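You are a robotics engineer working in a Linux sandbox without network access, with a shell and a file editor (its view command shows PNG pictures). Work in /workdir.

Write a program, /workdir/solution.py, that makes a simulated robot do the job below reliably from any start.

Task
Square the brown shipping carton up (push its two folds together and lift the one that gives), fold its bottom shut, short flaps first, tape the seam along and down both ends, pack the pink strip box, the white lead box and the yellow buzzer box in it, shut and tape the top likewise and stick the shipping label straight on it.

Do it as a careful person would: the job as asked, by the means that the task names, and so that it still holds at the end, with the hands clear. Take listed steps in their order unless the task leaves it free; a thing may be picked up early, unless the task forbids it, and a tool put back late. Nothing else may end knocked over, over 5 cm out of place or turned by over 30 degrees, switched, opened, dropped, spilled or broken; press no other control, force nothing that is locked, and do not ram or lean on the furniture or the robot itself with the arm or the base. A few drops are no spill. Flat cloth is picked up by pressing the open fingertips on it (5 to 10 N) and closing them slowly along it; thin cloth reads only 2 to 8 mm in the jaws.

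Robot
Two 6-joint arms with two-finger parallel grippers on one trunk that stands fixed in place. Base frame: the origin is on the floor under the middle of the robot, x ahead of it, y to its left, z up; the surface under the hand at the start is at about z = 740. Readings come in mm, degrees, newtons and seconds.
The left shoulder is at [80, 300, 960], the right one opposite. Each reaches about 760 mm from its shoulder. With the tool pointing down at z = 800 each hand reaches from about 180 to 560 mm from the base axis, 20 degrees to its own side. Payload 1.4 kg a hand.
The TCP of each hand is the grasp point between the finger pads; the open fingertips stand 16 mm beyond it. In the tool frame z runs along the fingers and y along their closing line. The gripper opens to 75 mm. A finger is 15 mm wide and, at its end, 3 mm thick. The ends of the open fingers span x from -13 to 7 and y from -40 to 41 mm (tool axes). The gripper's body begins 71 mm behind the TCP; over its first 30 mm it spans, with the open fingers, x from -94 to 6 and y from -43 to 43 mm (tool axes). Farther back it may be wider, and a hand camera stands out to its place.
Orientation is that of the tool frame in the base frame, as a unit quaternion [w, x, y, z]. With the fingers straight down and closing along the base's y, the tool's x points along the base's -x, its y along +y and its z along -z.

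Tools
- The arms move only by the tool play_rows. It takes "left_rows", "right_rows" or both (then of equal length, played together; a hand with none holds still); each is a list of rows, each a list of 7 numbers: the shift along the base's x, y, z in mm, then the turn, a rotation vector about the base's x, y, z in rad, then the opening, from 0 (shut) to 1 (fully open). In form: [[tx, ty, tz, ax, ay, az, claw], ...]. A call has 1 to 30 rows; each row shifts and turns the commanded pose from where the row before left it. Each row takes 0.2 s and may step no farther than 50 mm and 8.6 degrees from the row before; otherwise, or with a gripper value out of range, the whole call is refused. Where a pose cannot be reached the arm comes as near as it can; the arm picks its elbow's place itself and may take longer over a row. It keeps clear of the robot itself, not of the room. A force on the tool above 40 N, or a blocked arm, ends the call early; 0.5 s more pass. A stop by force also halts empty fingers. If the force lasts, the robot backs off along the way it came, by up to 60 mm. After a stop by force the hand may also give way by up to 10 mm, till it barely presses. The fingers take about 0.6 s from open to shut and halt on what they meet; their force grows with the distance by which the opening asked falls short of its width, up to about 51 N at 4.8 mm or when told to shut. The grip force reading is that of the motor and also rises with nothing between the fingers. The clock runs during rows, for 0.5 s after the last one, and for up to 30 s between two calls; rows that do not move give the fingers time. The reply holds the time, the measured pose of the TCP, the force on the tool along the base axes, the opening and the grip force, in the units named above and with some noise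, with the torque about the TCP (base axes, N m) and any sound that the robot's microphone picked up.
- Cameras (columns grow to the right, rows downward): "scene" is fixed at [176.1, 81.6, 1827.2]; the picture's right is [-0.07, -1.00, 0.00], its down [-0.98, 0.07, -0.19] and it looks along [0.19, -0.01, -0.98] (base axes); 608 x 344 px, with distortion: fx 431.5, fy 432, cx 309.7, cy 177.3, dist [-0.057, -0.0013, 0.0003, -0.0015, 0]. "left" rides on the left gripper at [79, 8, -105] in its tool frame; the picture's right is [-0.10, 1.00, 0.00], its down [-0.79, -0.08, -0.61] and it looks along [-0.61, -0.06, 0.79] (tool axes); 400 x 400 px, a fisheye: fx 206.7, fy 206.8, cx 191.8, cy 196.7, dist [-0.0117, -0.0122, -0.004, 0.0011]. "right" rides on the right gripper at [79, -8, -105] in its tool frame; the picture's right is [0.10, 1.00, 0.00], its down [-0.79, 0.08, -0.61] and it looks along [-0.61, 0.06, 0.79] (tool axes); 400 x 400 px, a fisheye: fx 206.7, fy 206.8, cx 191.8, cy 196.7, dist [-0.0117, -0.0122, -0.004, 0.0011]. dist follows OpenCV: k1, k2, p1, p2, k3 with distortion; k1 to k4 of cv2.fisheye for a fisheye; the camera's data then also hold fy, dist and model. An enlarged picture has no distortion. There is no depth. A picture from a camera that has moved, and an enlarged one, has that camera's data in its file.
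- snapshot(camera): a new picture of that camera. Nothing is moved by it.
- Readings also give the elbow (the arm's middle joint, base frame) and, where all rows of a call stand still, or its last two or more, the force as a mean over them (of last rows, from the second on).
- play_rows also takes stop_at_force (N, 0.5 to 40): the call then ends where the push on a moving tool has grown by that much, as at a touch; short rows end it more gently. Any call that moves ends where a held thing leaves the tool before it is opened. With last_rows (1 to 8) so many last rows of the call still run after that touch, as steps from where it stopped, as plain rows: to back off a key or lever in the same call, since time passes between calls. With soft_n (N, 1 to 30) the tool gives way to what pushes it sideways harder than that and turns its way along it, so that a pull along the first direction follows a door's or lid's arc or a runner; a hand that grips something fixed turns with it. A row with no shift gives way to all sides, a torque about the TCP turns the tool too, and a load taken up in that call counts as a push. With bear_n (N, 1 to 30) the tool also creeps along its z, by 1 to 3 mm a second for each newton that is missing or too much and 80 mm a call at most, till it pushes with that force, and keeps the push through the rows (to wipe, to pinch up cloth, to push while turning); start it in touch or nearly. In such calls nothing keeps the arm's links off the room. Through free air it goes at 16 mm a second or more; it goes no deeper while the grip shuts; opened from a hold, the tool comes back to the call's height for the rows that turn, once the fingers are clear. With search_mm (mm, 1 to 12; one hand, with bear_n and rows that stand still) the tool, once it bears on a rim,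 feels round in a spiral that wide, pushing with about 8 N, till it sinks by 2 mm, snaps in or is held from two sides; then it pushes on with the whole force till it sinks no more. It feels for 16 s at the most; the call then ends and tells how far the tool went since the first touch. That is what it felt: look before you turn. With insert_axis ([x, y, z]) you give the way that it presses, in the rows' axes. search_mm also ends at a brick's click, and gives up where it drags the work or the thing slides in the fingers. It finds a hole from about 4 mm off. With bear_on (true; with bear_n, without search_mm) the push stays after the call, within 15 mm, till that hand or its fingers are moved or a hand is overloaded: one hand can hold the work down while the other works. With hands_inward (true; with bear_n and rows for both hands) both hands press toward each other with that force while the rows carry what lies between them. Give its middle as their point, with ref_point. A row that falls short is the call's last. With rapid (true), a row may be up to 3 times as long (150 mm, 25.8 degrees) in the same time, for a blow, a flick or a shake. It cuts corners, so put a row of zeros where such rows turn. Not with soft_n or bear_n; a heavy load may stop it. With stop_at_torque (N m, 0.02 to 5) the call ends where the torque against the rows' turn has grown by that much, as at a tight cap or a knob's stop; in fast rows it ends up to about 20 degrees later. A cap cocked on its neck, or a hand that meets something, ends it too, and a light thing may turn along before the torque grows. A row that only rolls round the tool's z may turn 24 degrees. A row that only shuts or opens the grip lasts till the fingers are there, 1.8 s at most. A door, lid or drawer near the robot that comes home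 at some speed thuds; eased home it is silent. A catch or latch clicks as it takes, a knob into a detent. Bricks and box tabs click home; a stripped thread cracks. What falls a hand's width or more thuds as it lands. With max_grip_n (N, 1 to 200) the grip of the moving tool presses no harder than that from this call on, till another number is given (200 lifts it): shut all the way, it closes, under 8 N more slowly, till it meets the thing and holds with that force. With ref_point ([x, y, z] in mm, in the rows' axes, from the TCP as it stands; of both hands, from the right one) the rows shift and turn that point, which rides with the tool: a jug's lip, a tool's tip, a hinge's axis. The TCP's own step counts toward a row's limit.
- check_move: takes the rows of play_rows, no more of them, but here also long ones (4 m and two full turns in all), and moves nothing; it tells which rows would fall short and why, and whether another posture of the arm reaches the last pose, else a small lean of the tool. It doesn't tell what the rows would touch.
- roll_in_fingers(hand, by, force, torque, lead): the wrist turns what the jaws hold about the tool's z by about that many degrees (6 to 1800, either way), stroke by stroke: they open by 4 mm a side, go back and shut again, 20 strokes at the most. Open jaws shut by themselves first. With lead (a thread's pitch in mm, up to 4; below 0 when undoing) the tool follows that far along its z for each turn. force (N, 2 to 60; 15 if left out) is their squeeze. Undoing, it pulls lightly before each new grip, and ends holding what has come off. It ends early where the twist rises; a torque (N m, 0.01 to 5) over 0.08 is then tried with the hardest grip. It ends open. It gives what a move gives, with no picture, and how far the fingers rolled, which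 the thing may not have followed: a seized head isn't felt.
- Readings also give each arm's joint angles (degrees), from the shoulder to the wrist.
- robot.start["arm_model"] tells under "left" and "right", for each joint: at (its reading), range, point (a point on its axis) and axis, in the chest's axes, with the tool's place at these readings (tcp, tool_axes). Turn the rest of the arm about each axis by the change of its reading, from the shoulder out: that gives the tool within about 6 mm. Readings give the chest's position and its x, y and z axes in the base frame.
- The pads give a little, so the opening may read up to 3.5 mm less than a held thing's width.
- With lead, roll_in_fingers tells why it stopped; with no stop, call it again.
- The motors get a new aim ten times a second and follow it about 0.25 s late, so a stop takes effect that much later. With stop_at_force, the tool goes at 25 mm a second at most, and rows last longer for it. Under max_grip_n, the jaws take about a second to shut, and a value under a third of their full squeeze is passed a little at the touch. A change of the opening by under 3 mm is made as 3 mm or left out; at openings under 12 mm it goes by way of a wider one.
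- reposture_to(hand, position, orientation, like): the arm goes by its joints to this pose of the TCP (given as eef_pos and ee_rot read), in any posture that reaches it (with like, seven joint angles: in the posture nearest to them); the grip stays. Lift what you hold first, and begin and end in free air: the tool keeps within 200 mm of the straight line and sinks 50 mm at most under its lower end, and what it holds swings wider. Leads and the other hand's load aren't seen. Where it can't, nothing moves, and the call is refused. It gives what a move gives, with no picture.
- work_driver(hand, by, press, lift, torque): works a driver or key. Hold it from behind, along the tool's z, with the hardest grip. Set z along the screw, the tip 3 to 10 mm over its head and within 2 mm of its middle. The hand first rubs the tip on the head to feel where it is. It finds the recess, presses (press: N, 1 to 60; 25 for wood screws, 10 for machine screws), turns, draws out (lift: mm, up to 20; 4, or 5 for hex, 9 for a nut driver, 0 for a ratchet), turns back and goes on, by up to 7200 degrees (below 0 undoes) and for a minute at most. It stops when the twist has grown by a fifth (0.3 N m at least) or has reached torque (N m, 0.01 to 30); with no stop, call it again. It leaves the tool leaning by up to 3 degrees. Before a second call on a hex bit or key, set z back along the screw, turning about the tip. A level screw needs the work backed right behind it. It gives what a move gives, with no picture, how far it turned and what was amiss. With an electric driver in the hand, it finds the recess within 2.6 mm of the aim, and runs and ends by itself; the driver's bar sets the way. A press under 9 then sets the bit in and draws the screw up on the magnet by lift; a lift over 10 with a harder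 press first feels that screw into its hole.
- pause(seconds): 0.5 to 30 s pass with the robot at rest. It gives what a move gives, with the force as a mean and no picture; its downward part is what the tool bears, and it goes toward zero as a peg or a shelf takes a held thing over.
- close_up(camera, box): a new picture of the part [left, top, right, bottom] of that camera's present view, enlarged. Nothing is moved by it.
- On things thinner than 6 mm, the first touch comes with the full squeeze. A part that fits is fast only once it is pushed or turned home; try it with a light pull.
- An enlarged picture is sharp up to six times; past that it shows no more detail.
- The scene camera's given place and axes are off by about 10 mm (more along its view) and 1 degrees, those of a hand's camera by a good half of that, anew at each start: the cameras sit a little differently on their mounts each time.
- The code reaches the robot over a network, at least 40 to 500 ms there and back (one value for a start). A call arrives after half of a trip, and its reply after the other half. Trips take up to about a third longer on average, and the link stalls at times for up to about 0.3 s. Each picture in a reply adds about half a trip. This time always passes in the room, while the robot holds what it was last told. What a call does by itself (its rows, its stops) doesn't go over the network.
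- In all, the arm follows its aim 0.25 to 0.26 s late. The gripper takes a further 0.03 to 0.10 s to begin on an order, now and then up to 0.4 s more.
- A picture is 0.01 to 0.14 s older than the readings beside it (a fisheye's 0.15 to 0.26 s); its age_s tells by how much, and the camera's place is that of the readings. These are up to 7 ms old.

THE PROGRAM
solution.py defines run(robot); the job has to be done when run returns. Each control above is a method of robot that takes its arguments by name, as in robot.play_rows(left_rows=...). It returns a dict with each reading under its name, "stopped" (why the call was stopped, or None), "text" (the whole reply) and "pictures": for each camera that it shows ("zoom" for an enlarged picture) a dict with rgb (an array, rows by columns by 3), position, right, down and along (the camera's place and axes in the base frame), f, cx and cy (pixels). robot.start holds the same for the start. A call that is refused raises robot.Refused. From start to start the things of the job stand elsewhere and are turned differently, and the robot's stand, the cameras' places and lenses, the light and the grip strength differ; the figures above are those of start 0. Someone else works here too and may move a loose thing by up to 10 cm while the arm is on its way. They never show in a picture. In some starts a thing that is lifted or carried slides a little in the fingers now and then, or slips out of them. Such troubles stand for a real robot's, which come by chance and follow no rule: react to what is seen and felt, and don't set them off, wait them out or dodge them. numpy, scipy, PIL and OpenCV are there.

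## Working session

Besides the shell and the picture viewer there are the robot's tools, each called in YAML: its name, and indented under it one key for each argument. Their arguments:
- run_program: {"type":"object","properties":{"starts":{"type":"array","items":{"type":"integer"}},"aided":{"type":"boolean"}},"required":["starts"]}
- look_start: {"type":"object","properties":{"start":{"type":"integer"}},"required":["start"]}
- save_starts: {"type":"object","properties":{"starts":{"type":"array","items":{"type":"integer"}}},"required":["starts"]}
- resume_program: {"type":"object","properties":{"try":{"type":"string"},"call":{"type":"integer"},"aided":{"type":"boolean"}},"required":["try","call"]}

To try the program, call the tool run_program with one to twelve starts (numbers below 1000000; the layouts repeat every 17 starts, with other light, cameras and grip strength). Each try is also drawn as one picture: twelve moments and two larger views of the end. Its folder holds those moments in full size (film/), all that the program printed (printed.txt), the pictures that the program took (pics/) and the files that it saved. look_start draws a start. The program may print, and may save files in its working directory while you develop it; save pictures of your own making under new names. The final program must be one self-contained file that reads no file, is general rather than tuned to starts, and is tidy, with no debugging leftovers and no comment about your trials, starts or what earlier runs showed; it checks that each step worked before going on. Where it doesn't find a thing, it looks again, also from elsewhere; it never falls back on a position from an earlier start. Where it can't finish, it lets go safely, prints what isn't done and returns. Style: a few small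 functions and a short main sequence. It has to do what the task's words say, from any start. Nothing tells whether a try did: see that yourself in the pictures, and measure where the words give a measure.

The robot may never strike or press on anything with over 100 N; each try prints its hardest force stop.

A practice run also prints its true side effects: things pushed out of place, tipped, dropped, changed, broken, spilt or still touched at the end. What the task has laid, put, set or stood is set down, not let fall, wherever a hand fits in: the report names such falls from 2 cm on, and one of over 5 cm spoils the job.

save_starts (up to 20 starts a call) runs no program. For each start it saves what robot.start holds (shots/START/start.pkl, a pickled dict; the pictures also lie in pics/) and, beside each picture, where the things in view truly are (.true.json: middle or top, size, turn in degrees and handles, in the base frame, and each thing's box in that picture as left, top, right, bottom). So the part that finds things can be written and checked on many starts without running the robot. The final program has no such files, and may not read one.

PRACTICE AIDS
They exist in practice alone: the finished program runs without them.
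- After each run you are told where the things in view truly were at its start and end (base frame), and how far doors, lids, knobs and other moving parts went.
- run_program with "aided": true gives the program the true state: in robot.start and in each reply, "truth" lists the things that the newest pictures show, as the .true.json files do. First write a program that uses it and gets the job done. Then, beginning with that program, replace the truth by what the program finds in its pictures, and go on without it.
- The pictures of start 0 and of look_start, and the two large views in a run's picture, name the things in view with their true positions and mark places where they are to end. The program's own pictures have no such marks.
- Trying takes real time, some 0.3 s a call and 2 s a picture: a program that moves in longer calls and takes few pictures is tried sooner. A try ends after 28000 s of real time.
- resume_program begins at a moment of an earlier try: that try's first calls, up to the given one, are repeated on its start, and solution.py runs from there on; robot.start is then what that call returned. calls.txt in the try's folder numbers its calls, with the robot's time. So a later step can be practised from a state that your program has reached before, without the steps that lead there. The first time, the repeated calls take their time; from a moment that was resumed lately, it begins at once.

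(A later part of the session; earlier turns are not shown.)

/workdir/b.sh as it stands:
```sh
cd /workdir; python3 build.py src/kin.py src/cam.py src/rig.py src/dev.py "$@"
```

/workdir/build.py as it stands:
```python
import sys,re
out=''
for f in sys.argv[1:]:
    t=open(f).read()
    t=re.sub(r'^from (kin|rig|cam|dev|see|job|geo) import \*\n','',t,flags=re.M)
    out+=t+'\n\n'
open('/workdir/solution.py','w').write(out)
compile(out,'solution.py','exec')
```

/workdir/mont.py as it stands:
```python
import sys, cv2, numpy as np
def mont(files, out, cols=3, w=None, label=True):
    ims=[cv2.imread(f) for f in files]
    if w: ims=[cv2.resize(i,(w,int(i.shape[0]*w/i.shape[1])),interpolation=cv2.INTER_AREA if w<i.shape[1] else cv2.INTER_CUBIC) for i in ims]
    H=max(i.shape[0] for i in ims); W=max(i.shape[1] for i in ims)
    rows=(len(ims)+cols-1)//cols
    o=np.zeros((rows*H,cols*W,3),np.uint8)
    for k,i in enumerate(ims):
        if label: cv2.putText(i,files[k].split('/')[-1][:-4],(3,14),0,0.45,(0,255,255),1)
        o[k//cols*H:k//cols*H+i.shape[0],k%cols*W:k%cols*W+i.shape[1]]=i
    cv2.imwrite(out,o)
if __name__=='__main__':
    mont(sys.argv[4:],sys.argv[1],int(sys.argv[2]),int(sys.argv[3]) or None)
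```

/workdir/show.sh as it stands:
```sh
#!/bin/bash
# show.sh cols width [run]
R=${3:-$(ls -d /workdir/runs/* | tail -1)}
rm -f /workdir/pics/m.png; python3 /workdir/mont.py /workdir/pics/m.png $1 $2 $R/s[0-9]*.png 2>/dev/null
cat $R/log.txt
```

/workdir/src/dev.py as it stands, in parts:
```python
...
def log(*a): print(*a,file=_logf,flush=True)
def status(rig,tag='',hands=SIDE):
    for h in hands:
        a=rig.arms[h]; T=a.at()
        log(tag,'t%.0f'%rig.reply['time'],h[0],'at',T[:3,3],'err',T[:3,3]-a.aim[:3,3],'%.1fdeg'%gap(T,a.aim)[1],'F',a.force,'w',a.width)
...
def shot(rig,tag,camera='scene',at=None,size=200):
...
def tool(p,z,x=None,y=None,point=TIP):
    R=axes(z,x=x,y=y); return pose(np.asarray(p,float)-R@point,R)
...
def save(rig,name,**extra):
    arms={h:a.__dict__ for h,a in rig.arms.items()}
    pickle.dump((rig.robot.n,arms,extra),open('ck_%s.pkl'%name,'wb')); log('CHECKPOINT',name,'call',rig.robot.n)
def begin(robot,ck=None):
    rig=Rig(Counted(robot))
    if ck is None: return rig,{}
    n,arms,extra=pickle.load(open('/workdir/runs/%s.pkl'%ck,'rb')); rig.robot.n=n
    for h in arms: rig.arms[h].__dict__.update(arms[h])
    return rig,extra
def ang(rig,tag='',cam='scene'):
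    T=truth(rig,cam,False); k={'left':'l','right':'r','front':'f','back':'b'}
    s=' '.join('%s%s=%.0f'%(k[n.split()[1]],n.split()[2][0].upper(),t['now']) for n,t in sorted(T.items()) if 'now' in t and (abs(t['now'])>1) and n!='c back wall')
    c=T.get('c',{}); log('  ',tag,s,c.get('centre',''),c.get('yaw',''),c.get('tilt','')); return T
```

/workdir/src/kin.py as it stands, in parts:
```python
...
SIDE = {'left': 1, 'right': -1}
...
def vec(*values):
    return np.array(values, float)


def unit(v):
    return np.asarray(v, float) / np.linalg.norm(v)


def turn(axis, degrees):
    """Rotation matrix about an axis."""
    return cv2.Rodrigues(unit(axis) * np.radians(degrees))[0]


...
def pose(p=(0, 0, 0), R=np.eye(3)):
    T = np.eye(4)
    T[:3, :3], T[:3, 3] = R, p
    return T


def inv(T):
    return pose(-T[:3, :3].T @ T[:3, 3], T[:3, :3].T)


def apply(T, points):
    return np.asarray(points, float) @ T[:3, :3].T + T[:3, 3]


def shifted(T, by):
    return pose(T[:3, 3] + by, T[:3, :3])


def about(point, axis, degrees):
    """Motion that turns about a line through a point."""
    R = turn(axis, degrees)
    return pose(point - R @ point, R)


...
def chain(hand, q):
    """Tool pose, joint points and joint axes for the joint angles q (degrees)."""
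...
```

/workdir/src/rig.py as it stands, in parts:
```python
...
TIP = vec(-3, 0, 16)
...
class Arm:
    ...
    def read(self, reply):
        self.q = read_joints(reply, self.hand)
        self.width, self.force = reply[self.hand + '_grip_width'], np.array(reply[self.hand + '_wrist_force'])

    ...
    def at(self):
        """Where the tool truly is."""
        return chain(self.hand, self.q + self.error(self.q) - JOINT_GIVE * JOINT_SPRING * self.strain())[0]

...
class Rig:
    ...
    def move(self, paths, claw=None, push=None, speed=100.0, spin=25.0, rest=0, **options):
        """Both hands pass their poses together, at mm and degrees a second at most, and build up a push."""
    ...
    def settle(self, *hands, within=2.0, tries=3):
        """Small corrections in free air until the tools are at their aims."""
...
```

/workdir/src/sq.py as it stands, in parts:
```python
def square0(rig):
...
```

View /workdir/pics/m.png

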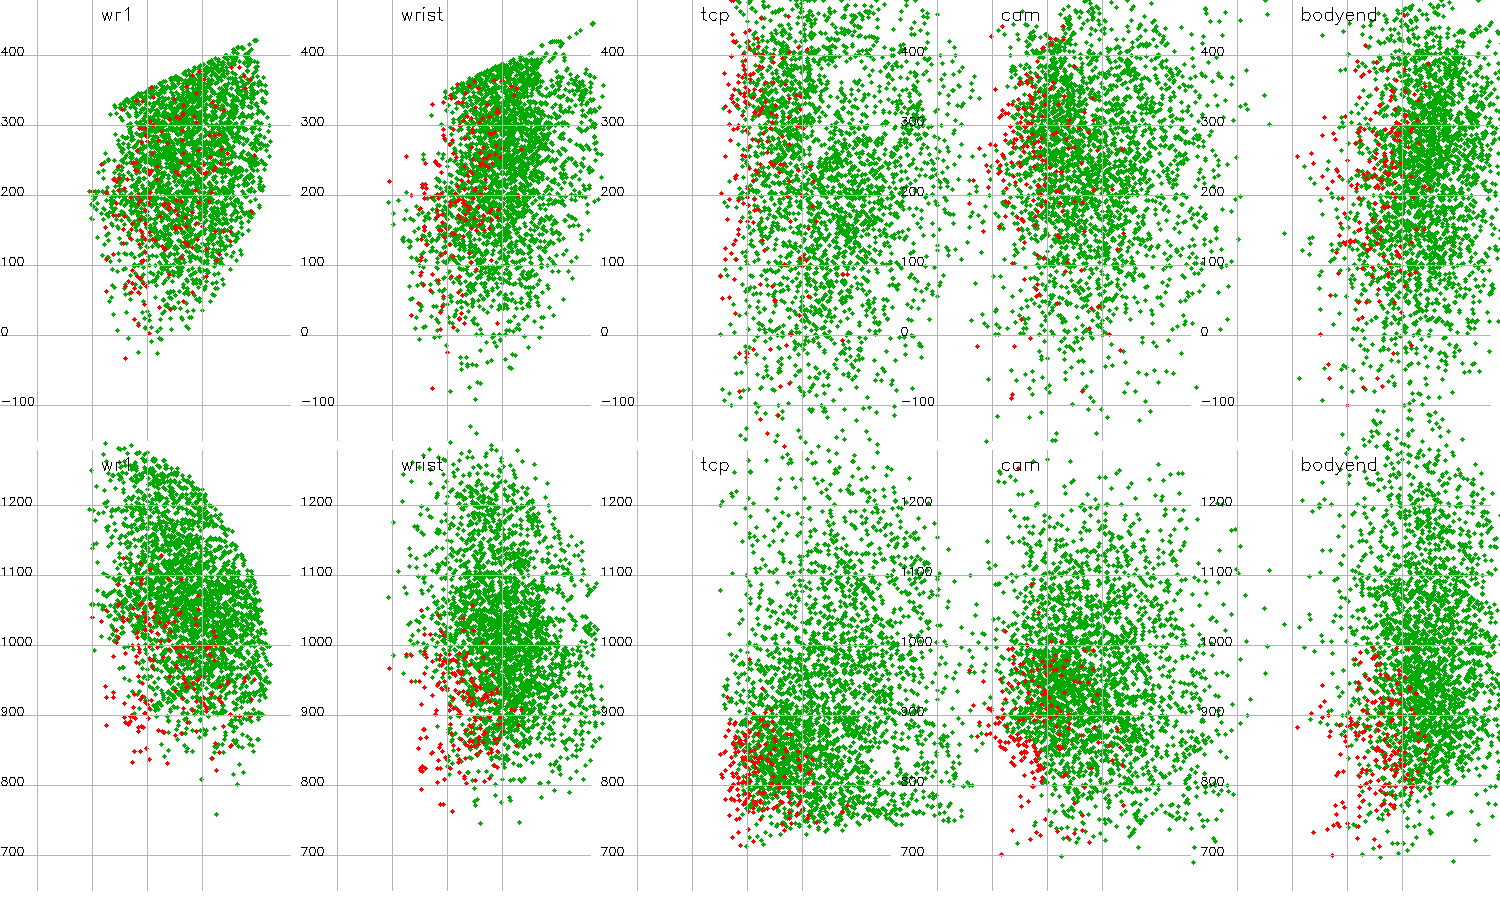

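```bash
cd /workdir; cat > /tmp/t.py <<'E'
import sys,pickle,re; sys.path.insert(0,'src')
from kin import *
from scipy.optimize import minimize
np.set_printoptions(precision=0,suppress=True,linewidth=150)
good,bad,G,B=pickle.load(open('/tmp/gb.pkl','rb'))
def pts(q):
    T,P,_=chain('left',q); return np.vstack([P[3:5],apply(T,[(0,40,10),(0,-40,10),(79,8,-105),(-44,0,-85),(-80,0,-85),(0,0,-85),(-44,55,-75),(-44,-55,-75)])])
G=np.array([pts(q) for q in good]);B=np.array([pts(q) for q in bad])
def d(S,p):
    xf,zt,zb=p[:3]; r=np.r_[p[3:5],p[5],p[5],p[6:10],p[10],p[10]]
    dx=S[...,0]-xf; dz=np.maximum(S[...,2]-zt,zb-S[...,2])
    dist=np.hypot(np.maximum(dx,0),np.maximum(dz,0))+np.minimum(np.maximum(dx,dz),0)
    return (dist-r).min(1)
def loss(p): return np.logaddexp(0,-d(G,p)/3).sum()+3*np.logaddexp(0,d(B,p)/3).sum()
p=minimize(loss,np.r_[150,890,850,40,40,10,20,45,20,40,20],method='Powell').x
print(p,(d(G,p)<0).sum(),(d(B,p)>0).sum()); print(np.sort(d(B,p))[-15:],np.sort(d(G,p))[:15])
for i in np.argsort(-d(B,p))[:5]: print(bad[i],B[i,[0,1,2,4]].ravel())
E
python3 /tmp/t.py
```

```text
[174. 866. 788.  39.  20.   8.  13.  62.  20.  28. -15.] 74 21
[ 5.  5.  7.  7.  9. 11. 19. 25. 25. 25. 30. 35. 44. 49. 69.] [-32. -24. -20. -19. -16. -13. -13. -12. -12. -12. -11. -10. -10. -10. -10.]
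[ -3. -21. 143.  42. -15.  -4.] [ 226.  290. 1128.  246.  289. 1057.  251.  279.  871.  144.  279.  965.]
[  2. -24. 150.  36.  37. -10.] [ 206.  306. 1108.  229.  306. 1037.  215.  438.  907.  130.  329.  945.]
[-41. -20. 145.  58.  50.   2.] [ 186.  192. 1116.  183.  195. 1042.  251.  349.  962.  123.  317. 1019.]
[-34. -29. 165.  64.  71.  66.] [ 147.  241. 1057.  126.  255.  987.  243.  400.  978.  172.  339. 1086.]
[-15.   4. 137.  62.  49. -29.] [ 293.  237. 1071.  264.  245. 1003.  209.  406.  929.  138.  290.  973.]
```

```bash
cd /workdir; cat > src/exp5.py <<'E'
def run(robot):
    rig,_=begin(robot); C=square0(rig); L,R=rig.arms['left'],rig.arms['right']; u,v=C[:3,0],C[:3,1]
    P=lambda *a:apply(C,a)
    R.point=TIP+(0,9,0)
    rig.move({'right':R.aim,'left':L.aim},push={'right':-1*u-6*Z,'left':0*u})
    def hold(K,h,b,out=114,w=20,up=0):
        s=SIDE[h]; ku,kw,kh=K[:3,:3].T; b=np.radians(b)
        return tool(apply(K,(-s*out,w,up)),s*ku*np.cos(b)-Z*np.sin(b),y=-s*kw)
    K=pose(P(0,0,79),np.column_stack([u,Z,-v]))
    rig.move({'left':[shifted(L.aim,-15*u+10*Z),shifted(L.aim,-25*u+60*Z)]})
    rig.move({'left':hold(K,'left',8,135)},claw={'left':.75}); rig.move({'left':hold(K,'left',8,119)},speed=40); ang(rig,'left on'); status(rig)
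    c=apply(inv(K),apply(R.at(),R.point)); log('notch',c)
    def notch(K,b):
        b=np.radians(b); return tool(apply(K,c),-u*np.cos(b)-Z*np.sin(b),y=K[:3,1],point=R.point)
    d=lambda K,F:F*K[:3,:3]@unit((225,57,0))
    rig.move({'left':hold(K,'left',8,117),'right':notch(K,40)},push={'left':d(K,8),'right':-d(K,8)-Z}); ang(rig,'squeeze'); status(rig)
    shot(rig,'sq',at=P(0,0,80),size=220)
    A=P(0,0,100); path=[shifted(K,65*Z)]+[shifted(about(A,u,-a)@K,65*Z) for a in range(10,91,10)]
    for i0,i1 in ((0,1),(1,4),(4,7),(7,10)):
        rig.move({'left':[hold(path[i],'left',8+max(0,i-5)*5,117) for i in range(i0,i1)],'right':[notch(k,40) for k in path[i0:i1]]},push={h:[SIDE[h]*d(k,8)+.5*Z for k in path[i0:i1]] for h in SIDE}); ang(rig,'turned'); status(rig)
    shot(rig,'turned',at=P(0,0,150),size=220)
    K=path[-1].copy(); K[2,3]=740+125
    rig.move({'left':hold(K,'left',28,117),'right':notch(K,40)},speed=50); T=ang(rig,'down'); status(rig)
    rig.move({'left':hold(K,'left',28,117),'right':notch(K,40)},push={h:0*u for h in SIDE}); ang(rig,'eased'); status(rig)
    shot(rig,'down',at=P(0,0,150),size=220)
    rig.move({'left':hold(K,'left',28,160),'right':shifted(R.aim,40*u+40*v)},speed=30); ang(rig,'free'); robot.pause(seconds=5); ang(rig,'free')
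    save(rig,'stand',K=K)
    shot(rig,'free',at=P(0,0,150),size=220)
E
./b.sh src/sq.py src/exp5.py
```

```text
(no output)
```

run_program:
  starts: [0]
  aided: true

```text
start 0: the program ran to its end; ended at 58 s after 47 calls; force stops 0; side effects: none; picture: runs/022_start0/film.png
truly, at the start (base frame, mm): pink strip box middle [420.0, 270.0, 758.0], turned 171.0 degrees; brown shipping carton inside top [348.0, 84.0, 818.0], turned -87.0 degrees; white lead box middle [317.0, 406.0, 759.0], turned -175.0 degrees; yellow buzzer box middle [477.0, 471.0, 757.0], turned 65.0 degrees; shipping label middle [613.0, -229.0, 815.0], turned -101.0 degrees; brown shipping carton back bottom flap middle [311.0, -68.0, 751.0], turned to 0.0 degrees (shut 90.0, open 0.0); brown shipping carton front bottom flap middle [303.0, 81.0, 742.0], turned to 0.0 degrees (shut 90.0, open 0.0); brown shipping carton left bottom flap middle [306.0, 117.0, 748.0], turned to 0.0 degrees (shut 90.0, open 0.0); brown shipping carton back wall middle [400.0, -64.0, 751.0], turned to 178.0 degrees (shut 90.0, open 0.0); brown shipping carton left wall middle [390.0, 121.0, 748.0], turned to 2.0 degrees (shut 90.0, open 0.0); brown shipping carton back top flap middle [489.0, -59.0, 751.0], turned to 0.0 degrees (shut 90.0, open 0.0); brown shipping carton front top flap middle [481.0, 91.0, 742.0], turned to 0.0 degrees (shut 90.0, open 0.0); brown shipping carton left top flap middle [475.0, 126.0, 748.0], turned to 0.0 degrees (shut 90.0, open 0.0)
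truly, at the end (base frame, mm): brown shipping carton middle [404.0, 63.0, 742.0], turned -69.0 degrees; pink strip box middle [420.0, 270.0, 758.0], turned 171.0 degrees; brown shipping carton inside top [363.0, 47.0, 818.0], turned -69.0 degrees; white lead box middle [317.0, 406.0, 759.0], turned -175.0 degrees; yellow buzzer box middle [477.0, 471.0, 757.0], turned 65.0 degrees; shipping label middle [613.0, -229.0, 815.0], turned -101.0 degrees; brown shipping carton left wall middle [386.0, 110.0, 790.0], turned to 36.3 degrees (shut 90.0, open 0.0); brown shipping carton right wall middle [467.0, -97.0, 787.0], turned to 36.3 degrees (shut 90.0, open 0.0); brown shipping carton back wall middle [448.0, -50.0, 834.0], turned to 143.7 degrees (shut 90.0, open 0.0); brown shipping carton right top flap middle [546.0, -66.0, 786.0], turned to -0.0 degrees (shut 90.0, open 0.0); brown shipping carton back top flap middle [531.0, -17.0, 834.0], turned to 0.1 degrees (shut 90.0, open 0.0); brown shipping carton left top flap middle [465.0, 141.0, 790.0], turned to 0.0 degrees (shut 90.0, open 0.0); brown shipping carton left bottom flap middle [307.0, 79.0, 790.0], turned to 0.0 degrees (shut 90.0, open 0.0); brown shipping carton right bottom flap middle [387.0, -128.0, 786.0], turned to 0.0 degrees (shut 90.0, open 0.0); brown shipping carton back bottom flap middle [365.0, -82.0, 834.0], turned to 0.1 degrees (shut 90.0, open 0.0); label feeder middle [638.0, -234.0, 777.0], turned -101.0 degrees
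truly, parts that move: brown shipping carton back bottom flap turns from 90 (shut) to 0 (open) degrees: 0 at the start, 0 to 0.1 on the way, 0.1 at the end; brown shipping carton front bottom flap turns from 90 (shut) to 0 (open) degrees: 0 at the start, 0 to 1.1 on the way, 1.1 at the end; brown shipping carton left bottom flap turns from 90 (shut) to 0 (open) degrees: 0 at the start, 0 to 0 on the way, 0 at the end; brown shipping carton back wall turns from 90 (shut) to 0 (open) degrees: 178 at the start, 92.4 to 178 on the way, 143.7 at the end; brown shipping carton left wall turns from 90 (shut) to 0 (open) degrees: 2 at the start, 2 to 87.6 on the way, 36.3 at the end; brown shipping carton back top flap turns from 90 (shut) to 0 (open) degrees: 0 at the start, 0 to 0.1 on the way, 0.1 at the end; brown shipping carton front top flap turns from 90 (shut) to 0 (open) degrees: 0 at the start, 0 to 1 on the way, 1 at the end; brown shipping carton left top flap turns from 90 (shut) to 0 (open) degrees: 0 at the start, 0 to 0 on the way, 0 at the end
```

```bash
cd /workdir; ./show.sh 2 600
```

```text
   T: Kbf=0 Ktf=0 Kw=178 fbf=0 ftf=0 lbf=0 ltf=0 lw=2 {'c inside': ([354.0, 4.0, 818.0], -84.0, None)}
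touch t18 l at [380.8 130.6 753.6] err [-1.7  0.8  0.5] 0.8deg F [-3.3  1.3  1.9] w 0.0
touch t18 r at [ 425.  -271.9  759.4] err [ 1.1 -7.9  5.1] 0.9deg F [ 3.7 -0.9 -0.5] w 12.4
   squared lW=88 rW=88   
   left on lW=86 rW=86   
 t36 l at [375.4 143.9 834.7] err [-5.8  1.5 -6.5] 1.5deg F [ 2.7  1.2 -3.5] w 56.4
 t36 r at [ 408.2 -122.6  900.7] err [-1.5  6.1  0.8] 1.6deg F [ 3.  -0.5  5.9] w 12.4
notch [114.1  75.9   1. ]
   squeeze lW=86 rW=86   
 t37 l at [375.6 135.5 839.2] err [-5.8 -5.  -2. ] 1.6deg F [ 2.   5.4 -4. ] w 56.2
 t37 r at [ 405.  -117.3  898.9] err [-3.1  5.9  0.6] 0.9deg F [-0.4 -4.9  3.3] w 12.0
   turned lW=86 rW=86 [399.0, 28.0, 810.0] -82.0 3
 t39 l at [382.1 136.2 911.4] err [ 0.8 -4.3  5.1] 1.1deg F [-0.2  3.7 -3.3] w 56.2
 t39 r at [ 410.6 -117.9  960.5] err [ 2.5  5.3 -2.8] 1.3deg F [ 2.5 -4.5 -2.2] w 12.0
   turned lW=86 rW=86 [368.0, 20.0, 812.0] -79.0 21
 t42 l at [379.  138.1 910.6] err [-2.4 -2.1  2.7] 1.0deg F [-1.6  4.1  0.2] w 56.2
 t42 r at [ 428.5 -112.7  957.9] err [-2.   5.7 -1.3] 1.2deg F [-4.6 -5.4 -0.3] w 12.0
   turned fB=1 lW=36 rW=36 [404.0, 63.0, 742.0] -69.0 0
 t44 l at [384.3 134.  920.3] err [ 2.2 -5.7  9.6] 3.6deg F [ 0.7  0.  -1.8] w 56.4
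 t44 r at [432.1 -91.9 950.2] err [-16.9  21.8   7.3] 5.1deg F [-0.8  0.1  1.5] w 12.2
   turned fB=1 lW=36 rW=36 [404.0, 63.0, 742.0] -69.0 0
 t46 l at [385.1 129.6 926. ] err [ 1.4 -8.  10.8] 5.0deg F [ 3.   1.6 -1.4] w 56.4
 t46 r at [438.7 -86.4 927.5] err [-18.2  23.9   8.9] 5.9deg F [2.3 0.3 0.2] w 12.2
   down fB=1 lW=36 [404.0, 63.0, 742.0] -69.0 0
 t48 l at [383.8 128.9 884.8] err [ 0.1 -8.6  9.6] 3.3deg F [-0.2  1.4  2.5] w 56.4
 t48 r at [438.2 -86.3 893.2] err [-18.7  24.   14.7] 5.8deg F [-0.4  0.1  2.5] w 12.2
   eased fB=1 lW=36 [404.0, 63.0, 742.0] -69.0 0
 t49 l at [382.2 134.2 873.9] err [-1.5 -3.3 -1.3] 0.6deg F [ 0.  -1.   2.2] w 56.4
 t49 r at [ 451.6 -107.   881. ] err [-5.4  3.3  2.4] 2.2deg F [-4.3  0.   1.2] w 12.2
   free fB=1 lW=36 [404.0, 63.0, 742.0] -69.0 0
   free fB=1 lW=36 [404.0, 63.0, 742.0] -69.0 0
CHECKPOINT stand call 45
```

View /workdir/pics/m.png

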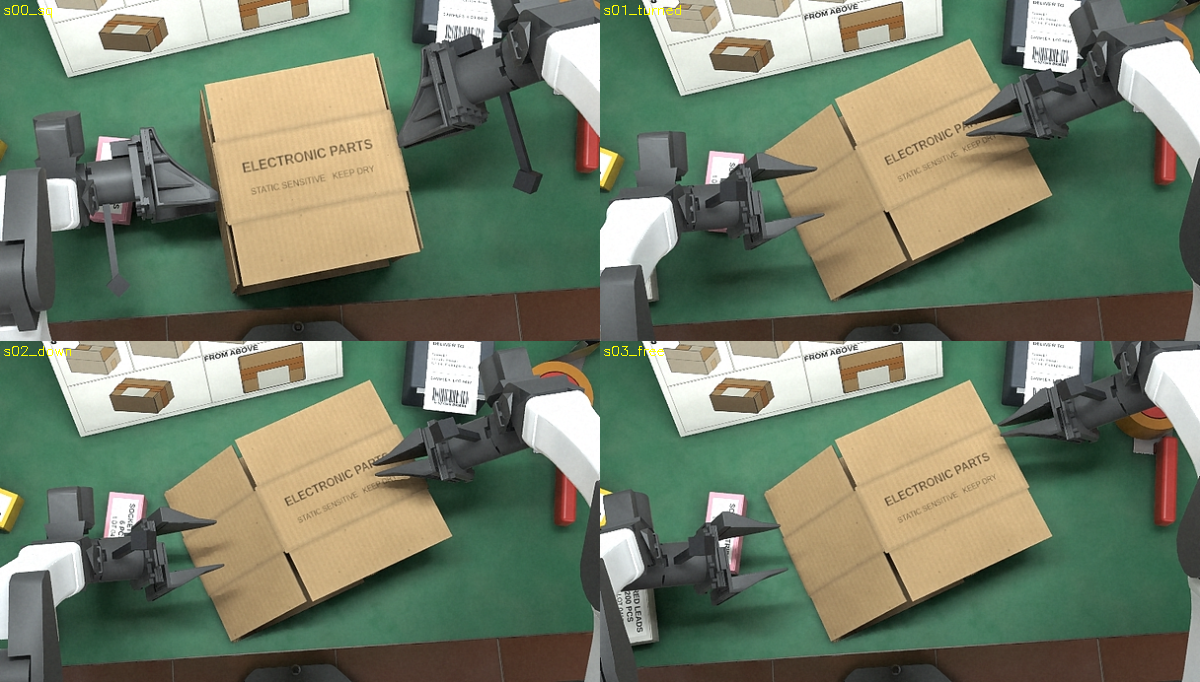

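```bash
cd /workdir; cat > src/exp5.py <<'E'
def run(robot):
    rig,_=begin(robot); C=square0(rig); L,R=rig.arms['left'],rig.arms['right']; u,v=C[:3,0],C[:3,1]
    P=lambda *a:apply(C,a)
    R.point=TIP+(0,9,0)
    rig.move({'right':R.aim,'left':L.aim},push={'right':-1*u-6*Z,'left':0*u})
    K=pose(P(0,0,79),np.column_stack([u,Z,-v]))
    c=apply(inv(K),apply(R.at(),R.point)); log('notch',c)
    G=60
    def hold(K,h,b,out=114,w=29,up=0,point=TIP):
        s=SIDE[h]; ku,kw,kh=K[:3,:3].T; b=np.radians(b)
        return tool(apply(K,(-s*out,w,up)),s*ku*np.cos(b)-Z*np.sin(b),y=-s*kw,point=point)
    low,high=TIP+(0,G/2+1.5,0),TIP-(0,G/2+1.5,0)
    rig.move({'left':[shifted(L.aim,-15*u+10*Z),shifted(L.aim,-30*u+70*Z)]})
    rig.move({'left':hold(K,'left',38,135,50,point=low)},claw={'left':G/75}); L.point=high
    rig.move({'left':[hold(K,'left',38,119,45,point=low),hold(K,'left',38,119,27,point=low)]},push={'left':[0*u,-6*Z]},speed=40); ang(rig,'left on'); status(rig)
    rig.move({'right':shifted(R.aim,10*u+12*Z)},push={'right':0*u}); R.point=TIP
    rig.move({'right':[shifted(R.aim,30*u),hold(K,'right',6,150)]},claw={'right':G/75}); rig.settle('right')
    rig.move({'right':hold(K,'right',6,115)},speed=40); ang(rig,'right on'); status(rig)
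    L.point=low
    both=lambda K,b=8:{'left':hold(K,'left',b,110,point=low),'right':hold(K,'right',b,112)}
    rig.move(both(K),push={h:10*SIDE[h]*u for h in SIDE}); ang(rig,'squeeze'); status(rig)
    shot(rig,'sq',at=P(0,0,80),size=220)
    A=P(0,0,108); path=[shifted(K,65*Z)]+[shifted(about(A,u,-a)@K,65*Z) for a in range(10,91,10)]
    for i0,i1 in ((0,1),(1,4),(4,7),(7,10)):
        rig.move({h:[both(path[i],8+max(0,i-5)*3)[h] for i in range(i0,i1)] for h in SIDE},push={h:10*SIDE[h]*u+.5*Z for h in SIDE}); ang(rig,'turned'); status(rig)
    shot(rig,'turned',at=P(0,0,150),size=220)
    K=path[-1].copy(); K[2,3]=740+123
    rig.move(both(K,20),speed=50); T=ang(rig,'down'); status(rig)
    rig.move(both(K,20),push={h:0*u for h in SIDE}); ang(rig,'eased'); status(rig)
    shot(rig,'down',at=P(0,0,150),size=220)
    rig.move({h:shifted(rig.arms[h].aim,-60*SIDE[h]*u) for h in SIDE},speed=30); ang(rig,'free'); robot.pause(seconds=5); ang(rig,'free')
    rig.move({'left':L.aim}); save(rig,'stand',K=K)
    shot(rig,'free',at=P(0,0,150),size=220)
E
./b.sh src/sq.py src/exp5.py
```

```text
(no output)
```

run_program:
  starts: [0]
  aided: true

```text
start 0: the program ran to its end; ended at 70 s after 56 calls; force stops 0; side effects: none; picture: runs/023_start0/film.png
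truly, at the start (base frame, mm): pink strip box middle [420.0, 270.0, 758.0], turned 171.0 degrees; brown shipping carton inside top [348.0, 84.0, 818.0], turned -87.0 degrees; white lead box middle [317.0, 406.0, 759.0], turned -175.0 degrees; yellow buzzer box middle [477.0, 471.0, 757.0], turned 65.0 degrees; shipping label middle [613.0, -229.0, 815.0], turned -101.0 degrees; brown shipping carton back bottom flap middle [311.0, -68.0, 751.0], turned to 0.0 degrees (shut 90.0, open 0.0); brown shipping carton front bottom flap middle [303.0, 81.0, 742.0], turned to 0.0 degrees (shut 90.0, open 0.0); brown shipping carton left bottom flap middle [306.0, 117.0, 748.0], turned to 0.0 degrees (shut 90.0, open 0.0); brown shipping carton back wall middle [400.0, -64.0, 751.0], turned to 178.0 degrees (shut 90.0, open 0.0); brown shipping carton left wall middle [390.0, 121.0, 748.0], turned to 2.0 degrees (shut 90.0, open 0.0); brown shipping carton back top flap middle [489.0, -59.0, 751.0], turned to 0.0 degrees (shut 90.0, open 0.0); brown shipping carton front top flap middle [481.0, 91.0, 742.0], turned to 0.0 degrees (shut 90.0, open 0.0); brown shipping carton left top flap middle [475.0, 126.0, 748.0], turned to 0.0 degrees (shut 90.0, open 0.0)
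truly, at the end (base frame, mm): brown shipping carton middle [306.0, 0.0, 866.0], turned -48.0 degrees; pink strip box middle [420.0, 270.0, 758.0], turned 171.0 degrees; brown shipping carton inside top [364.0, 51.0, 911.0], turned -48.0 degrees; white lead box middle [317.0, 406.0, 759.0], turned -175.0 degrees; yellow buzzer box middle [477.0, 471.0, 757.0], turned 65.0 degrees; shipping label middle [613.0, -229.0, 815.0], turned -101.0 degrees; brown shipping carton right wall middle [456.0, -72.0, 866.0], turned to 56.7 degrees (shut 90.0, open 0.0); brown shipping carton right bottom flap middle [456.0, -72.0, 951.0], turned to -0.0 degrees (shut 90.0, open 0.0); brown shipping carton right top flap middle [456.0, -72.0, 782.0], turned to -0.0 degrees (shut 90.0, open 0.0); brown shipping carton left wall middle [308.0, 96.0, 866.0], turned to 56.7 degrees (shut 90.0, open 0.0); brown shipping carton left bottom flap middle [308.0, 96.0, 951.0], turned to 0.2 degrees (shut 90.0, open 0.0); brown shipping carton left top flap middle [308.0, 96.0, 782.0], turned to 0.0 degrees (shut 90.0, open 0.0); brown shipping carton back wall middle [457.0, 25.0, 866.0], turned to 123.3 degrees (shut 90.0, open 0.0); brown shipping carton back bottom flap middle [458.0, 25.0, 955.0], turned to -0.0 degrees (shut 90.0, open 0.0); brown shipping carton back top flap middle [457.0, 25.0, 778.0], turned to 0.2 degrees (shut 90.0, open 0.0); brown shipping carton front bottom flap middle [306.0, 0.0, 955.0], turned to 0.0 degrees (shut 90.0, open 0.0)
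truly, parts that move: brown shipping carton back bottom flap turns from 90 (shut) to 0 (open) degrees: 0 at the start, 0 to 0 on the way, -0 at the end; brown shipping carton front bottom flap turns from 90 (shut) to 0 (open) degrees: 0 at the start, 0 to 0 on the way, 0 at the end; brown shipping carton left bottom flap turns from 90 (shut) to 0 (open) degrees: 0 at the start, 0 to 0.2 on the way, 0.2 at the end; brown shipping carton back wall turns from 90 (shut) to 0 (open) degrees: 178 at the start, 82.9 to 178 on the way, 123.3 at the end; brown shipping carton left wall turns from 90 (shut) to 0 (open) degrees: 2 at the start, 2 to 97.1 on the way, 56.7 at the end; brown shipping carton back top flap turns from 90 (shut) to 0 (open) degrees: 0 at the start, 0 to 0.3 on the way, 0.2 at the end; brown shipping carton front top flap turns from 90 (shut) to 0 (open) degrees: 0 at the start, 0 to 0.1 on the way, 0.1 at the end; brown shipping carton left top flap turns from 90 (shut) to 0 (open) degrees: 0 at the start, 0 to 0 on the way, 0 at the end
```

```bash
cd /workdir; ./show.sh 2 600
```

```text
   T: Kbf=0 Ktf=0 Kw=178 fbf=0 ftf=0 lbf=0 ltf=0 lw=2 {'c inside': ([355.0, 3.0, 818.0], -84.0, None)}
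touch t19 l at [383.9 129.6 753.3] err [0.4 0.8 0.2] 0.2deg F [-1.9  0.7  2.8] w 0.0
touch t19 r at [ 427.8 -272.4  758.9] err [ 2.9 -7.4  4.6] 1.0deg F [ 5.7 -7.1  7.4] w 12.4
   squared lW=88 rW=88   
notch [112.2  76.1  -0.1]
   left on lW=85   
 t37 l at [381.9 119.  880.8] err [-2.6  0.   0.1] 1.4deg F [-0.9  1.6 10.6] w 61.0
 t37 r at [ 411.1 -127.5  900.5] err [0.5 2.2 0.6] 1.1deg F [ 3.  -2.9  7. ] w 12.4
UNREACHABLE right [ 413.6 -157.7  849.7] (array([ -2.4,  69.4,  68.8,  96.1,  79.7, -54.8]), np.float64(-8.128219483396094))
UNREACHABLE right [ 412.9 -150.7  849.7] (array([ -1.5,  68.1,  70.7,  92.2,  80.4, -51.4]), np.float64(-4.243808600935111))
   right on lW=83 rW=83   
 t46 l at [383.9 114.3 880.2] err [-0.6 -4.6 -0.5] 1.0deg F [-2.9  1.4  9.1] w 61.2
 t46 r at [ 407.3 -135.7  842.6] err [ -2.7 -12.8  -7.1] 1.7deg F [ 1.7 -6.8 -2.3] w 59.8
   squeeze lW=87 rW=87   
 t48 l at [379.1 131.5 876.3] err [-4.4  3.3 -5.1] 2.9deg F [-1.7 12.   2.3] w 60.6
 t48 r at [ 408.1 -120.3  847.4] err [-1.5 -0.5 -2.8] 1.1deg F [ 2.7 -8.9 -1. ] w 59.8
   turned lW=97 rW=97 [399.0, 0.0, 811.0] -82.0 0
 t50 l at [387.2 129.4 944. ] err [ 3.6  1.3 -2.4] 0.5deg F [-1.3  5.2 -3.6] w 60.8
 t50 r at [ 410.5 -115.3  917.3] err [0.9 4.5 2.1] 1.3deg F [ 1.8 -7.  -2.6] w 59.8
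   turned lW=93 rW=93 [347.0, -7.0, 825.0] -80.0 29
 t52 l at [397.1 127.6 942.1] err [-2.7 -2.6 -1.5] 1.1deg F [-6.9  6.3  0.2] w 60.8
 t52 r at [ 410.8 -118.7  917.4] err [0.8 0.9 0.6] 1.2deg F [ 2.4 -7.   1.3] w 59.8
   turned lW=87 rW=87 [309.0, -7.0, 868.0] -78.0 60
 t54 l at [408.4 128.4 937.1] err [-3.9 -3.6  3.2] 1.9deg F [-5.1  7.  -0.3] w 60.8
 t54 r at [ 414.3 -118.6  921.7] err [3.2 0.4 3.1] 2.9deg F [ 6.2 -8.9 -2.2] w 59.8
   turned lW=57 rW=57 [306.0, -1.0, 866.0] -48.0 90
 t56 l at [410.3 122.1 923.6] err [ -7.3 -12.2   2.4] 3.1deg F [ 3.9  2.1 -1.5] w 60.4
 t56 r at [ 403.9 -101.   923.2] err [-8.5 16.7  1.9] 3.6deg F [ 3.5 -0.6 -1.9] w 60.0
   down lW=57 rW=57 [306.0, 0.0, 866.0] -48.0 90
 t59 l at [413.4 121.  875.9] err [ -4.2 -13.3   4.6] 2.7deg F [-0.2  1.3  1.4] w 60.4
 t59 r at [401.9 -99.9 875.2] err [-10.5  17.7   3.9] 3.3deg F [-0.1  0.5  1.6] w 60.0
   eased lW=57 rW=57 [306.0, 0.0, 866.0] -48.0 90
 t60 l at [416.9 132.5 869.4] err [-0.7 -1.8 -1.9] 0.9deg F [-1.  -0.4  2.1] w 60.4
 t60 r at [ 410.1 -116.   868.9] err [-2.3  1.7 -2.4] 0.8deg F [-0.5  0.6  1.2] w 60.0
   free lW=57 rW=57 [306.0, 0.0, 866.0] -48.0 90
   free lW=57 rW=57 [306.0, 0.0, 866.0] -48.0 90
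CHECKPOINT stand call 54
```

View /workdir/pics/m.png

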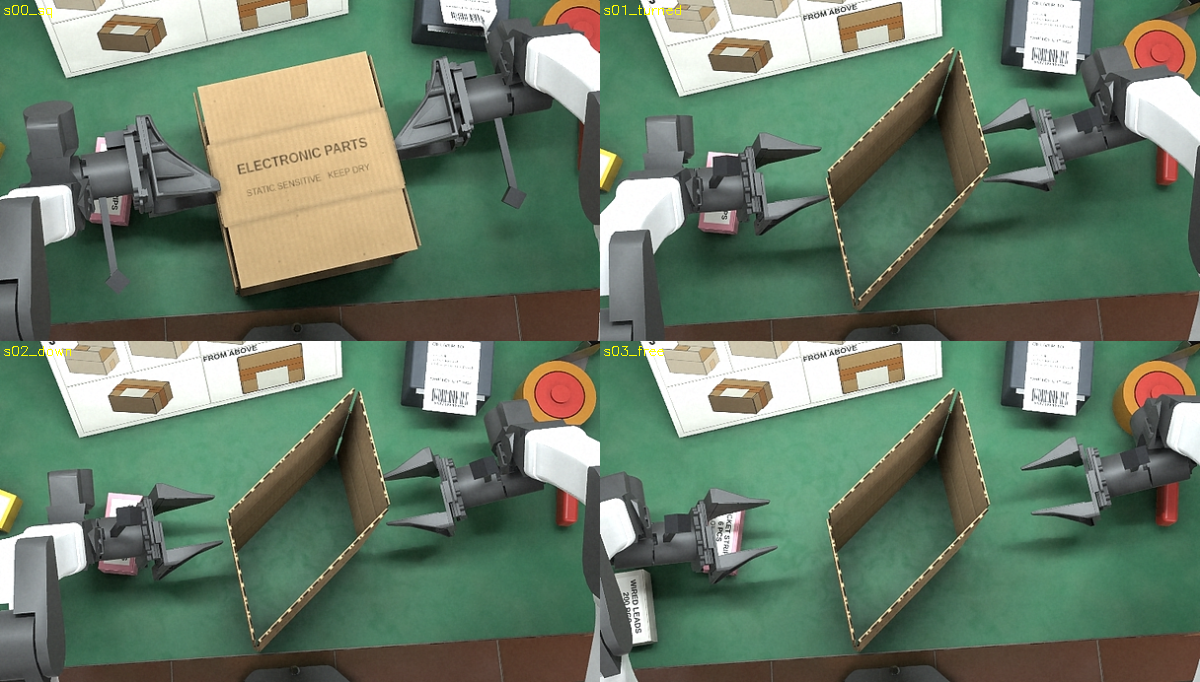

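```bash
cd /workdir; cat > src/exp7.py <<'E'
def run(robot):
    rig,e=begin(robot,'023_start0/ck_stand'); L,R=rig.arms['left'],rig.arms['right']; L.point=R.point=TIP
    c=vec(382,12,866); w=turn(Z,8.7)@X; u=turn(Z,-90)@w
    def hand(h,p,b):
        s=SIDE[h]; b=np.radians(b); return tool(p,s*u*np.cos(b)-Z*np.sin(b),y=-s*w)
    def walls(th,out=0,z=0):
        d=turn(Z,8.7-th)@X; return {h:hand(h,c-SIDE[h]*(110*d+(4+out)*u)+z*Z,25) for h in SIDE}
    rig.move(walls(57,60),claw={h:.9 for h in SIDE}); rig.move(walls(57,15)); rig.settle(*SIDE)
    rig.move(walls(57,0),speed=40)
    rig.move({h:[walls(t,-2)[h] for t in range(60,91,5)] for h in SIDE},push={h:5*SIDE[h]*u for h in SIDE},speed=40); ang(rig,'sq'); status(rig)
    rig.move(walls(90,3),push={h:0*u for h in SIDE}); ang(rig,'eased'); status(rig)
    save(rig,'resq')
    rig.move(walls(90,3,85),speed=60); ang(rig,'up'); status(rig); shot(rig,'up',at=c+50*Z,size=200)
    def fl(a,r=38):
        b=np.interp(a,[0,90,120],[25,55,72]); a=np.radians(a)
        return {h:hand(h,c+46.5*Z-SIDE[h]*u*(110-r*np.sin(a)+5*np.cos(a))+Z*(r*np.cos(a)+5*np.sin(a)),b) for h in SIDE}
    for a0,a1 in ((0,30),(30,60),(60,80),(80,100),(100,115)):
        rig.move({h:[fl(a)[h] for a in range(a0,a1+1,5)] for h in SIDE},speed=50); ang(rig,'fold %d'%a1); status(rig)
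    shot(rig,'fold',at=c+50*Z,size=200)
    rig.move({h:shifted(rig.arms[h].aim,25*Z) for h in SIDE},speed=30); ang(rig,'off')
    rig.move({h:shifted(rig.arms[h].aim,50*Z-70*SIDE[h]*u) for h in SIDE},speed=50); ang(rig,'off'); robot.pause(seconds=10); ang(rig,'off')
    shot(rig,'off',at=c+50*Z,size=200)
E
./b.sh src/exp7.py; sed -n 52,56p runs/023_start0/calls.txt
```

```text
52 63.2 s snapshot
53 68.9 s pause
54 69.0 s snapshot
55 69.8 s play_rows
56 69.9 s close_up
```

resume_program:
  try: "023_start0"
  call: 54
  aided: true

```text
start 0: the program ran to its end; ended at 104 s after 31 calls; force stops 0; side effects: none; picture: runs/024_start0/film.png
truly, at the start (base frame, mm): pink strip box middle [420.0, 270.0, 758.0], turned 171.0 degrees; brown shipping carton inside top [348.0, 84.0, 818.0], turned -87.0 degrees; white lead box middle [317.0, 406.0, 759.0], turned -175.0 degrees; yellow buzzer box middle [477.0, 471.0, 757.0], turned 65.0 degrees; shipping label middle [613.0, -229.0, 815.0], turned -101.0 degrees; brown shipping carton back bottom flap middle [311.0, -68.0, 751.0], turned to 0.0 degrees (shut 90.0, open 0.0); brown shipping carton front bottom flap middle [303.0, 81.0, 742.0], turned to 0.0 degrees (shut 90.0, open 0.0); brown shipping carton left bottom flap middle [306.0, 117.0, 748.0], turned to 0.0 degrees (shut 90.0, open 0.0); brown shipping carton back wall middle [400.0, -64.0, 751.0], turned to 178.0 degrees (shut 90.0, open 0.0); brown shipping carton left wall middle [390.0, 121.0, 748.0], turned to 2.0 degrees (shut 90.0, open 0.0); brown shipping carton back top flap middle [489.0, -59.0, 751.0], turned to 0.0 degrees (shut 90.0, open 0.0); brown shipping carton front top flap middle [481.0, 91.0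, 742.0], turned to 0.0 degrees (shut 90.0, open 0.0); brown shipping carton left top flap middle [475.0, 126.0, 748.0], turned to 0.0 degrees (shut 90.0, open 0.0)
truly, at the end (base frame, mm): brown shipping carton middle [311.0, -14.0, 866.0], turned -17.0 degrees; pink strip box middle [420.0, 270.0, 758.0], turned 171.0 degrees; brown shipping carton inside top [333.0, 59.0, 911.0], turned -17.0 degrees; white lead box middle [317.0, 406.0, 759.0], turned -175.0 degrees; yellow buzzer box middle [477.0, 471.0, 757.0], turned 65.0 degrees; shipping label middle [613.0, -229.0, 815.0], turned -101.0 degrees; brown shipping carton right bottom flap middle [487.0, -19.0, 951.0], turned to 0.2 degrees (shut 90.0, open 0.0); brown shipping carton left bottom flap middle [275.0, 49.0, 951.0], turned to 0.2 degrees (shut 90.0, open 0.0); brown shipping carton back bottom flap middle [451.0, 45.0, 955.0], turned to -0.0 degrees (shut 90.0, open 0.0); brown shipping carton front bottom flap middle [311.0, -14.0, 955.0], turned to 0.0 degrees (shut 90.0, open 0.0); brown shipping carton right wall middle [487.0, -19.0, 866.0], turned to 38.7 degrees (shut 90.0, open 0.0); brown shipping carton left wall middle [275.0, 49.0, 866.0], turned to 38.7 degrees (shut 90.0, open 0.0); brown shipping carton back wall middle [451.0, 45.0, 866.0], turned to 141.3 degrees (shut 90.0, open 0.0); brown shipping carton right top flap middle [487.0, -19.0, 782.0], turned to -0.0 degrees (shut 90.0, open 0.0); brown shipping carton left top flap middle [275.0, 49.0, 782.0], turned to 0.0 degrees (shut 90.0, open 0.0); brown shipping carton front top flap middle [311.0, -14.0, 778.0], turned to 0.3 degrees (shut 90.0, open 0.0)
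truly, parts that move: brown shipping carton back bottom flap turns from 90 (shut) to 0 (open) degrees: 0 at the start, 0 to 0 on the way, -0 at the end; brown shipping carton front bottom flap turns from 90 (shut) to 0 (open) degrees: 0 at the start, 0 to 0 on the way, 0 at the end; brown shipping carton left bottom flap turns from 90 (shut) to 0 (open) degrees: 0 at the start, 0 to 0.2 on the way, 0.2 at the end; brown shipping carton back wall turns from 90 (shut) to 0 (open) degrees: 178 at the start, 82.9 to 178 on the way, 141.3 at the end; brown shipping carton left wall turns from 90 (shut) to 0 (open) degrees: 2 at the start, 2 to 97.1 on the way, 38.7 at the end; brown shipping carton back top flap turns from 90 (shut) to 0 (open) degrees: 0 at the start, 0 to 0.3 on the way, 0.2 at the end; brown shipping carton front top flap turns from 90 (shut) to 0 (open) degrees: 0 at the start, 0 to 0.3 on the way, 0.3 at the end; brown shipping carton left top flap turns from 90 (shut) to 0 (open) degrees: 0 at the start, 0 to 0 on the way, 0 at the end
```

```bash
cd /workdir; ./show.sh 3 520
```

```text
UNREACHABLE left [306.2 111.2 875.5] (array([  -5.6,   18.8,  156. ,  -22.7,  -61.4, -121. ]), np.float64(-3.018796645823869))
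UNREACHABLE left [309.7 112.5 875.5] (array([  -5.1,   19.2,  155. ,  -21.3,  -61.6, -120.2]), np.float64(-2.2403365619575055))
   sq lW=54 rW=54 [306.0, 1.0, 866.0] -44.0 90
 t78 l at [363.9 129.  880. ] err [ 0.9 -6.8  4.5] 2.3deg F [-2.1 -2.5  2.3] w 67.6
 t78 r at [ 391.1 -103.4  870.5] err [-9.8  8.4 -5. ] 2.0deg F [ 3.3 -0.8 -2.3] w 68.0
   eased lW=54 rW=54 [306.0, 1.0, 866.0] -44.0 90
 t80 l at [365.5 140.5 877.7] err [ 3.2 -0.3  2.2] 1.0deg F [-1.1 -1.9  0. ] w 67.6
 t80 r at [ 402.1 -117.   874.9] err [ 0.4 -0.2 -0.6] 0.6deg F [-2.6  1.6  0.4] w 68.0
CHECKPOINT resq call 64
   up lW=54 rW=54 [306.0, 1.0, 866.0] -44.0 90
 t82 l at [365.7 140.4 964.3] err [ 3.4 -0.3  3.8] 1.3deg F [ 0.6 -0.7 -1.9] w 67.6
 t82 r at [ 401.9 -116.6  956.3] err [ 0.2  0.1 -4.2] 1.0deg F [-0.4  0.4 -2.2] w 68.0
   fold 30 lW=54 rW=54 [306.0, 1.0, 866.0] -44.0 90
 t83 l at [367.4 116.3 964.8] err [ 1.6 -1.1  5.3] 1.4deg F [-0.2  0.9 -2. ] w 67.6
 t83 r at [395.1 -92.2 957.6] err [-3.1  1.3 -1.9] 1.0deg F [ 3.8 -1.   0. ] w 68.0
   fold 60 lW=44 rW=44 [307.0, -7.0, 866.0] -28.0 90
 t85 l at [369.4 100.5 950.8] err [0.8 0.7 1.5] 0.6deg F [-2.1 -0.2 -1.9] w 67.6
 t85 r at [393.3 -75.4 944.5] err [-2.2  0.4 -4.7] 0.7deg F [ 0.7 -0.9 -1.5] w 68.0
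UNREACHABLE left [369.7  92.1 938.4] (array([ -14. ,    6.3,  123.3,   33.4,  -34.9, -118. ]), np.float64(-0.027184098005093915))
   fold 80 lW=41 rW=41 [310.0, -13.0, 866.0] -20.0 90
 t86 l at [370.2  91.6 938.6] err [ 0.4 -0.5  0.2] 1.6deg F [-3.2  1.6 -1. ] w 67.6
 t86 r at [393.8 -66.3 935.9] err [-0.5  1.8 -2.6] 0.7deg F [ 0.7 -0.4 -2.4] w 68.0
UNREACHABLE left [370.4  88.  926.2] (array([ -17.7,    8.1,  119. ,   38.8,  -26. , -119.7]), np.float64(-1.7037399075525599))
   fold 100 lW=39 rW=39 [310.0, -14.0, 866.0] -18.0 90
 t87 l at [370.4  86.3 926.1] err [ 0.1 -1.7 -0.1] 3.5deg F [-3.   0.8  0.2] w 67.6
 t87 r at [393.3 -61.7 925.9] err [-0.3  2.4 -0.3] 1.0deg F [-0.3  0.  -1.7] w 68.0
UNREACHABLE left [370.5  87.5 917. ] (array([ -21. ,   10.3,  114.5,   44.6,  -18. , -121.4]), np.float64(-3.409369332687092))
   fold 115 lW=39 rW=39 [311.0, -14.0, 866.0] -17.0 90
 t88 l at [369.4  85.5 917.1] err [-1.  -2.   0.1] 5.0deg F [-3.3  1.6 -0.9] w 67.6
 t88 r at [393.8 -60.3 919.2] err [0.2 3.1 2.3] 0.5deg F [-3.9 -2.1  0.2] w 68.0
UNREACHABLE left [370.5  87.5 922. ] (array([ -21. ,    9.9,  113.7,   45.7,  -18. , -121.4]), np.float64(-3.409369332687092))
   off lW=39 rW=39 [311.0, -14.0, 866.0] -17.0 90
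UNREACHABLE left [369.3  95.1 947.5] (array([ -19.8,    7.6,  110.3,   51.8,  -18.2, -120.1]), np.float64(-2.128145303630106))
   off lW=39 rW=39 [311.0, -14.0, 866.0] -17.0 90
   off lW=39 rW=39 [311.0, -14.0, 866.0] -17.0 90
```

View /workdir/pics/m.png

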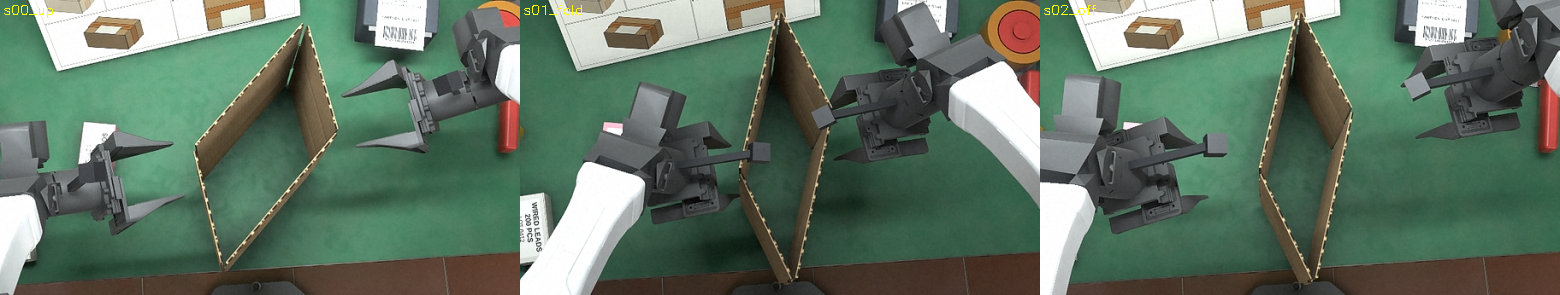

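```bash
cd /workdir; python3 - <<'E'
s=open('src/exp7.py').read()
s=s.replace("""    rig.move(walls(57,0),speed=40)
    rig.move({h:[walls(t,-2)[h] for t in range(60,91,5)] for h in SIDE},push={h:5*SIDE[h]*u for h in SIDE},speed=40); ang(rig,'sq'); status(rig)
""","""    rig.move(walls(57,-3),speed=40); d=turn(Z,-40)@X; rig.move(walls(57,-3),push={h:9*SIDE[h]*unit(u+d) for h in SIDE}); ang(rig,'on'); status(rig)
    for t in (65,73,81,90):
        d=turn(Z,yaw-t)@X; yaw-=2.2; w=turn(Z,yaw)@X; u=turn(Z,-90)@w
        rig.move(walls(t,-3),push={h:9*SIDE[h]*d for h in SIDE},speed=40); ang(rig,'sq'); status(rig)
""").replace("w=turn(Z,8.7)@X;","yaw=8.7; w=turn(Z,yaw)@X;").replace("8.7-th","yaw-th")
open('src/exp7.py','w').write(s)
E
./b.sh src/exp7.py
```

```text
(no output)
```

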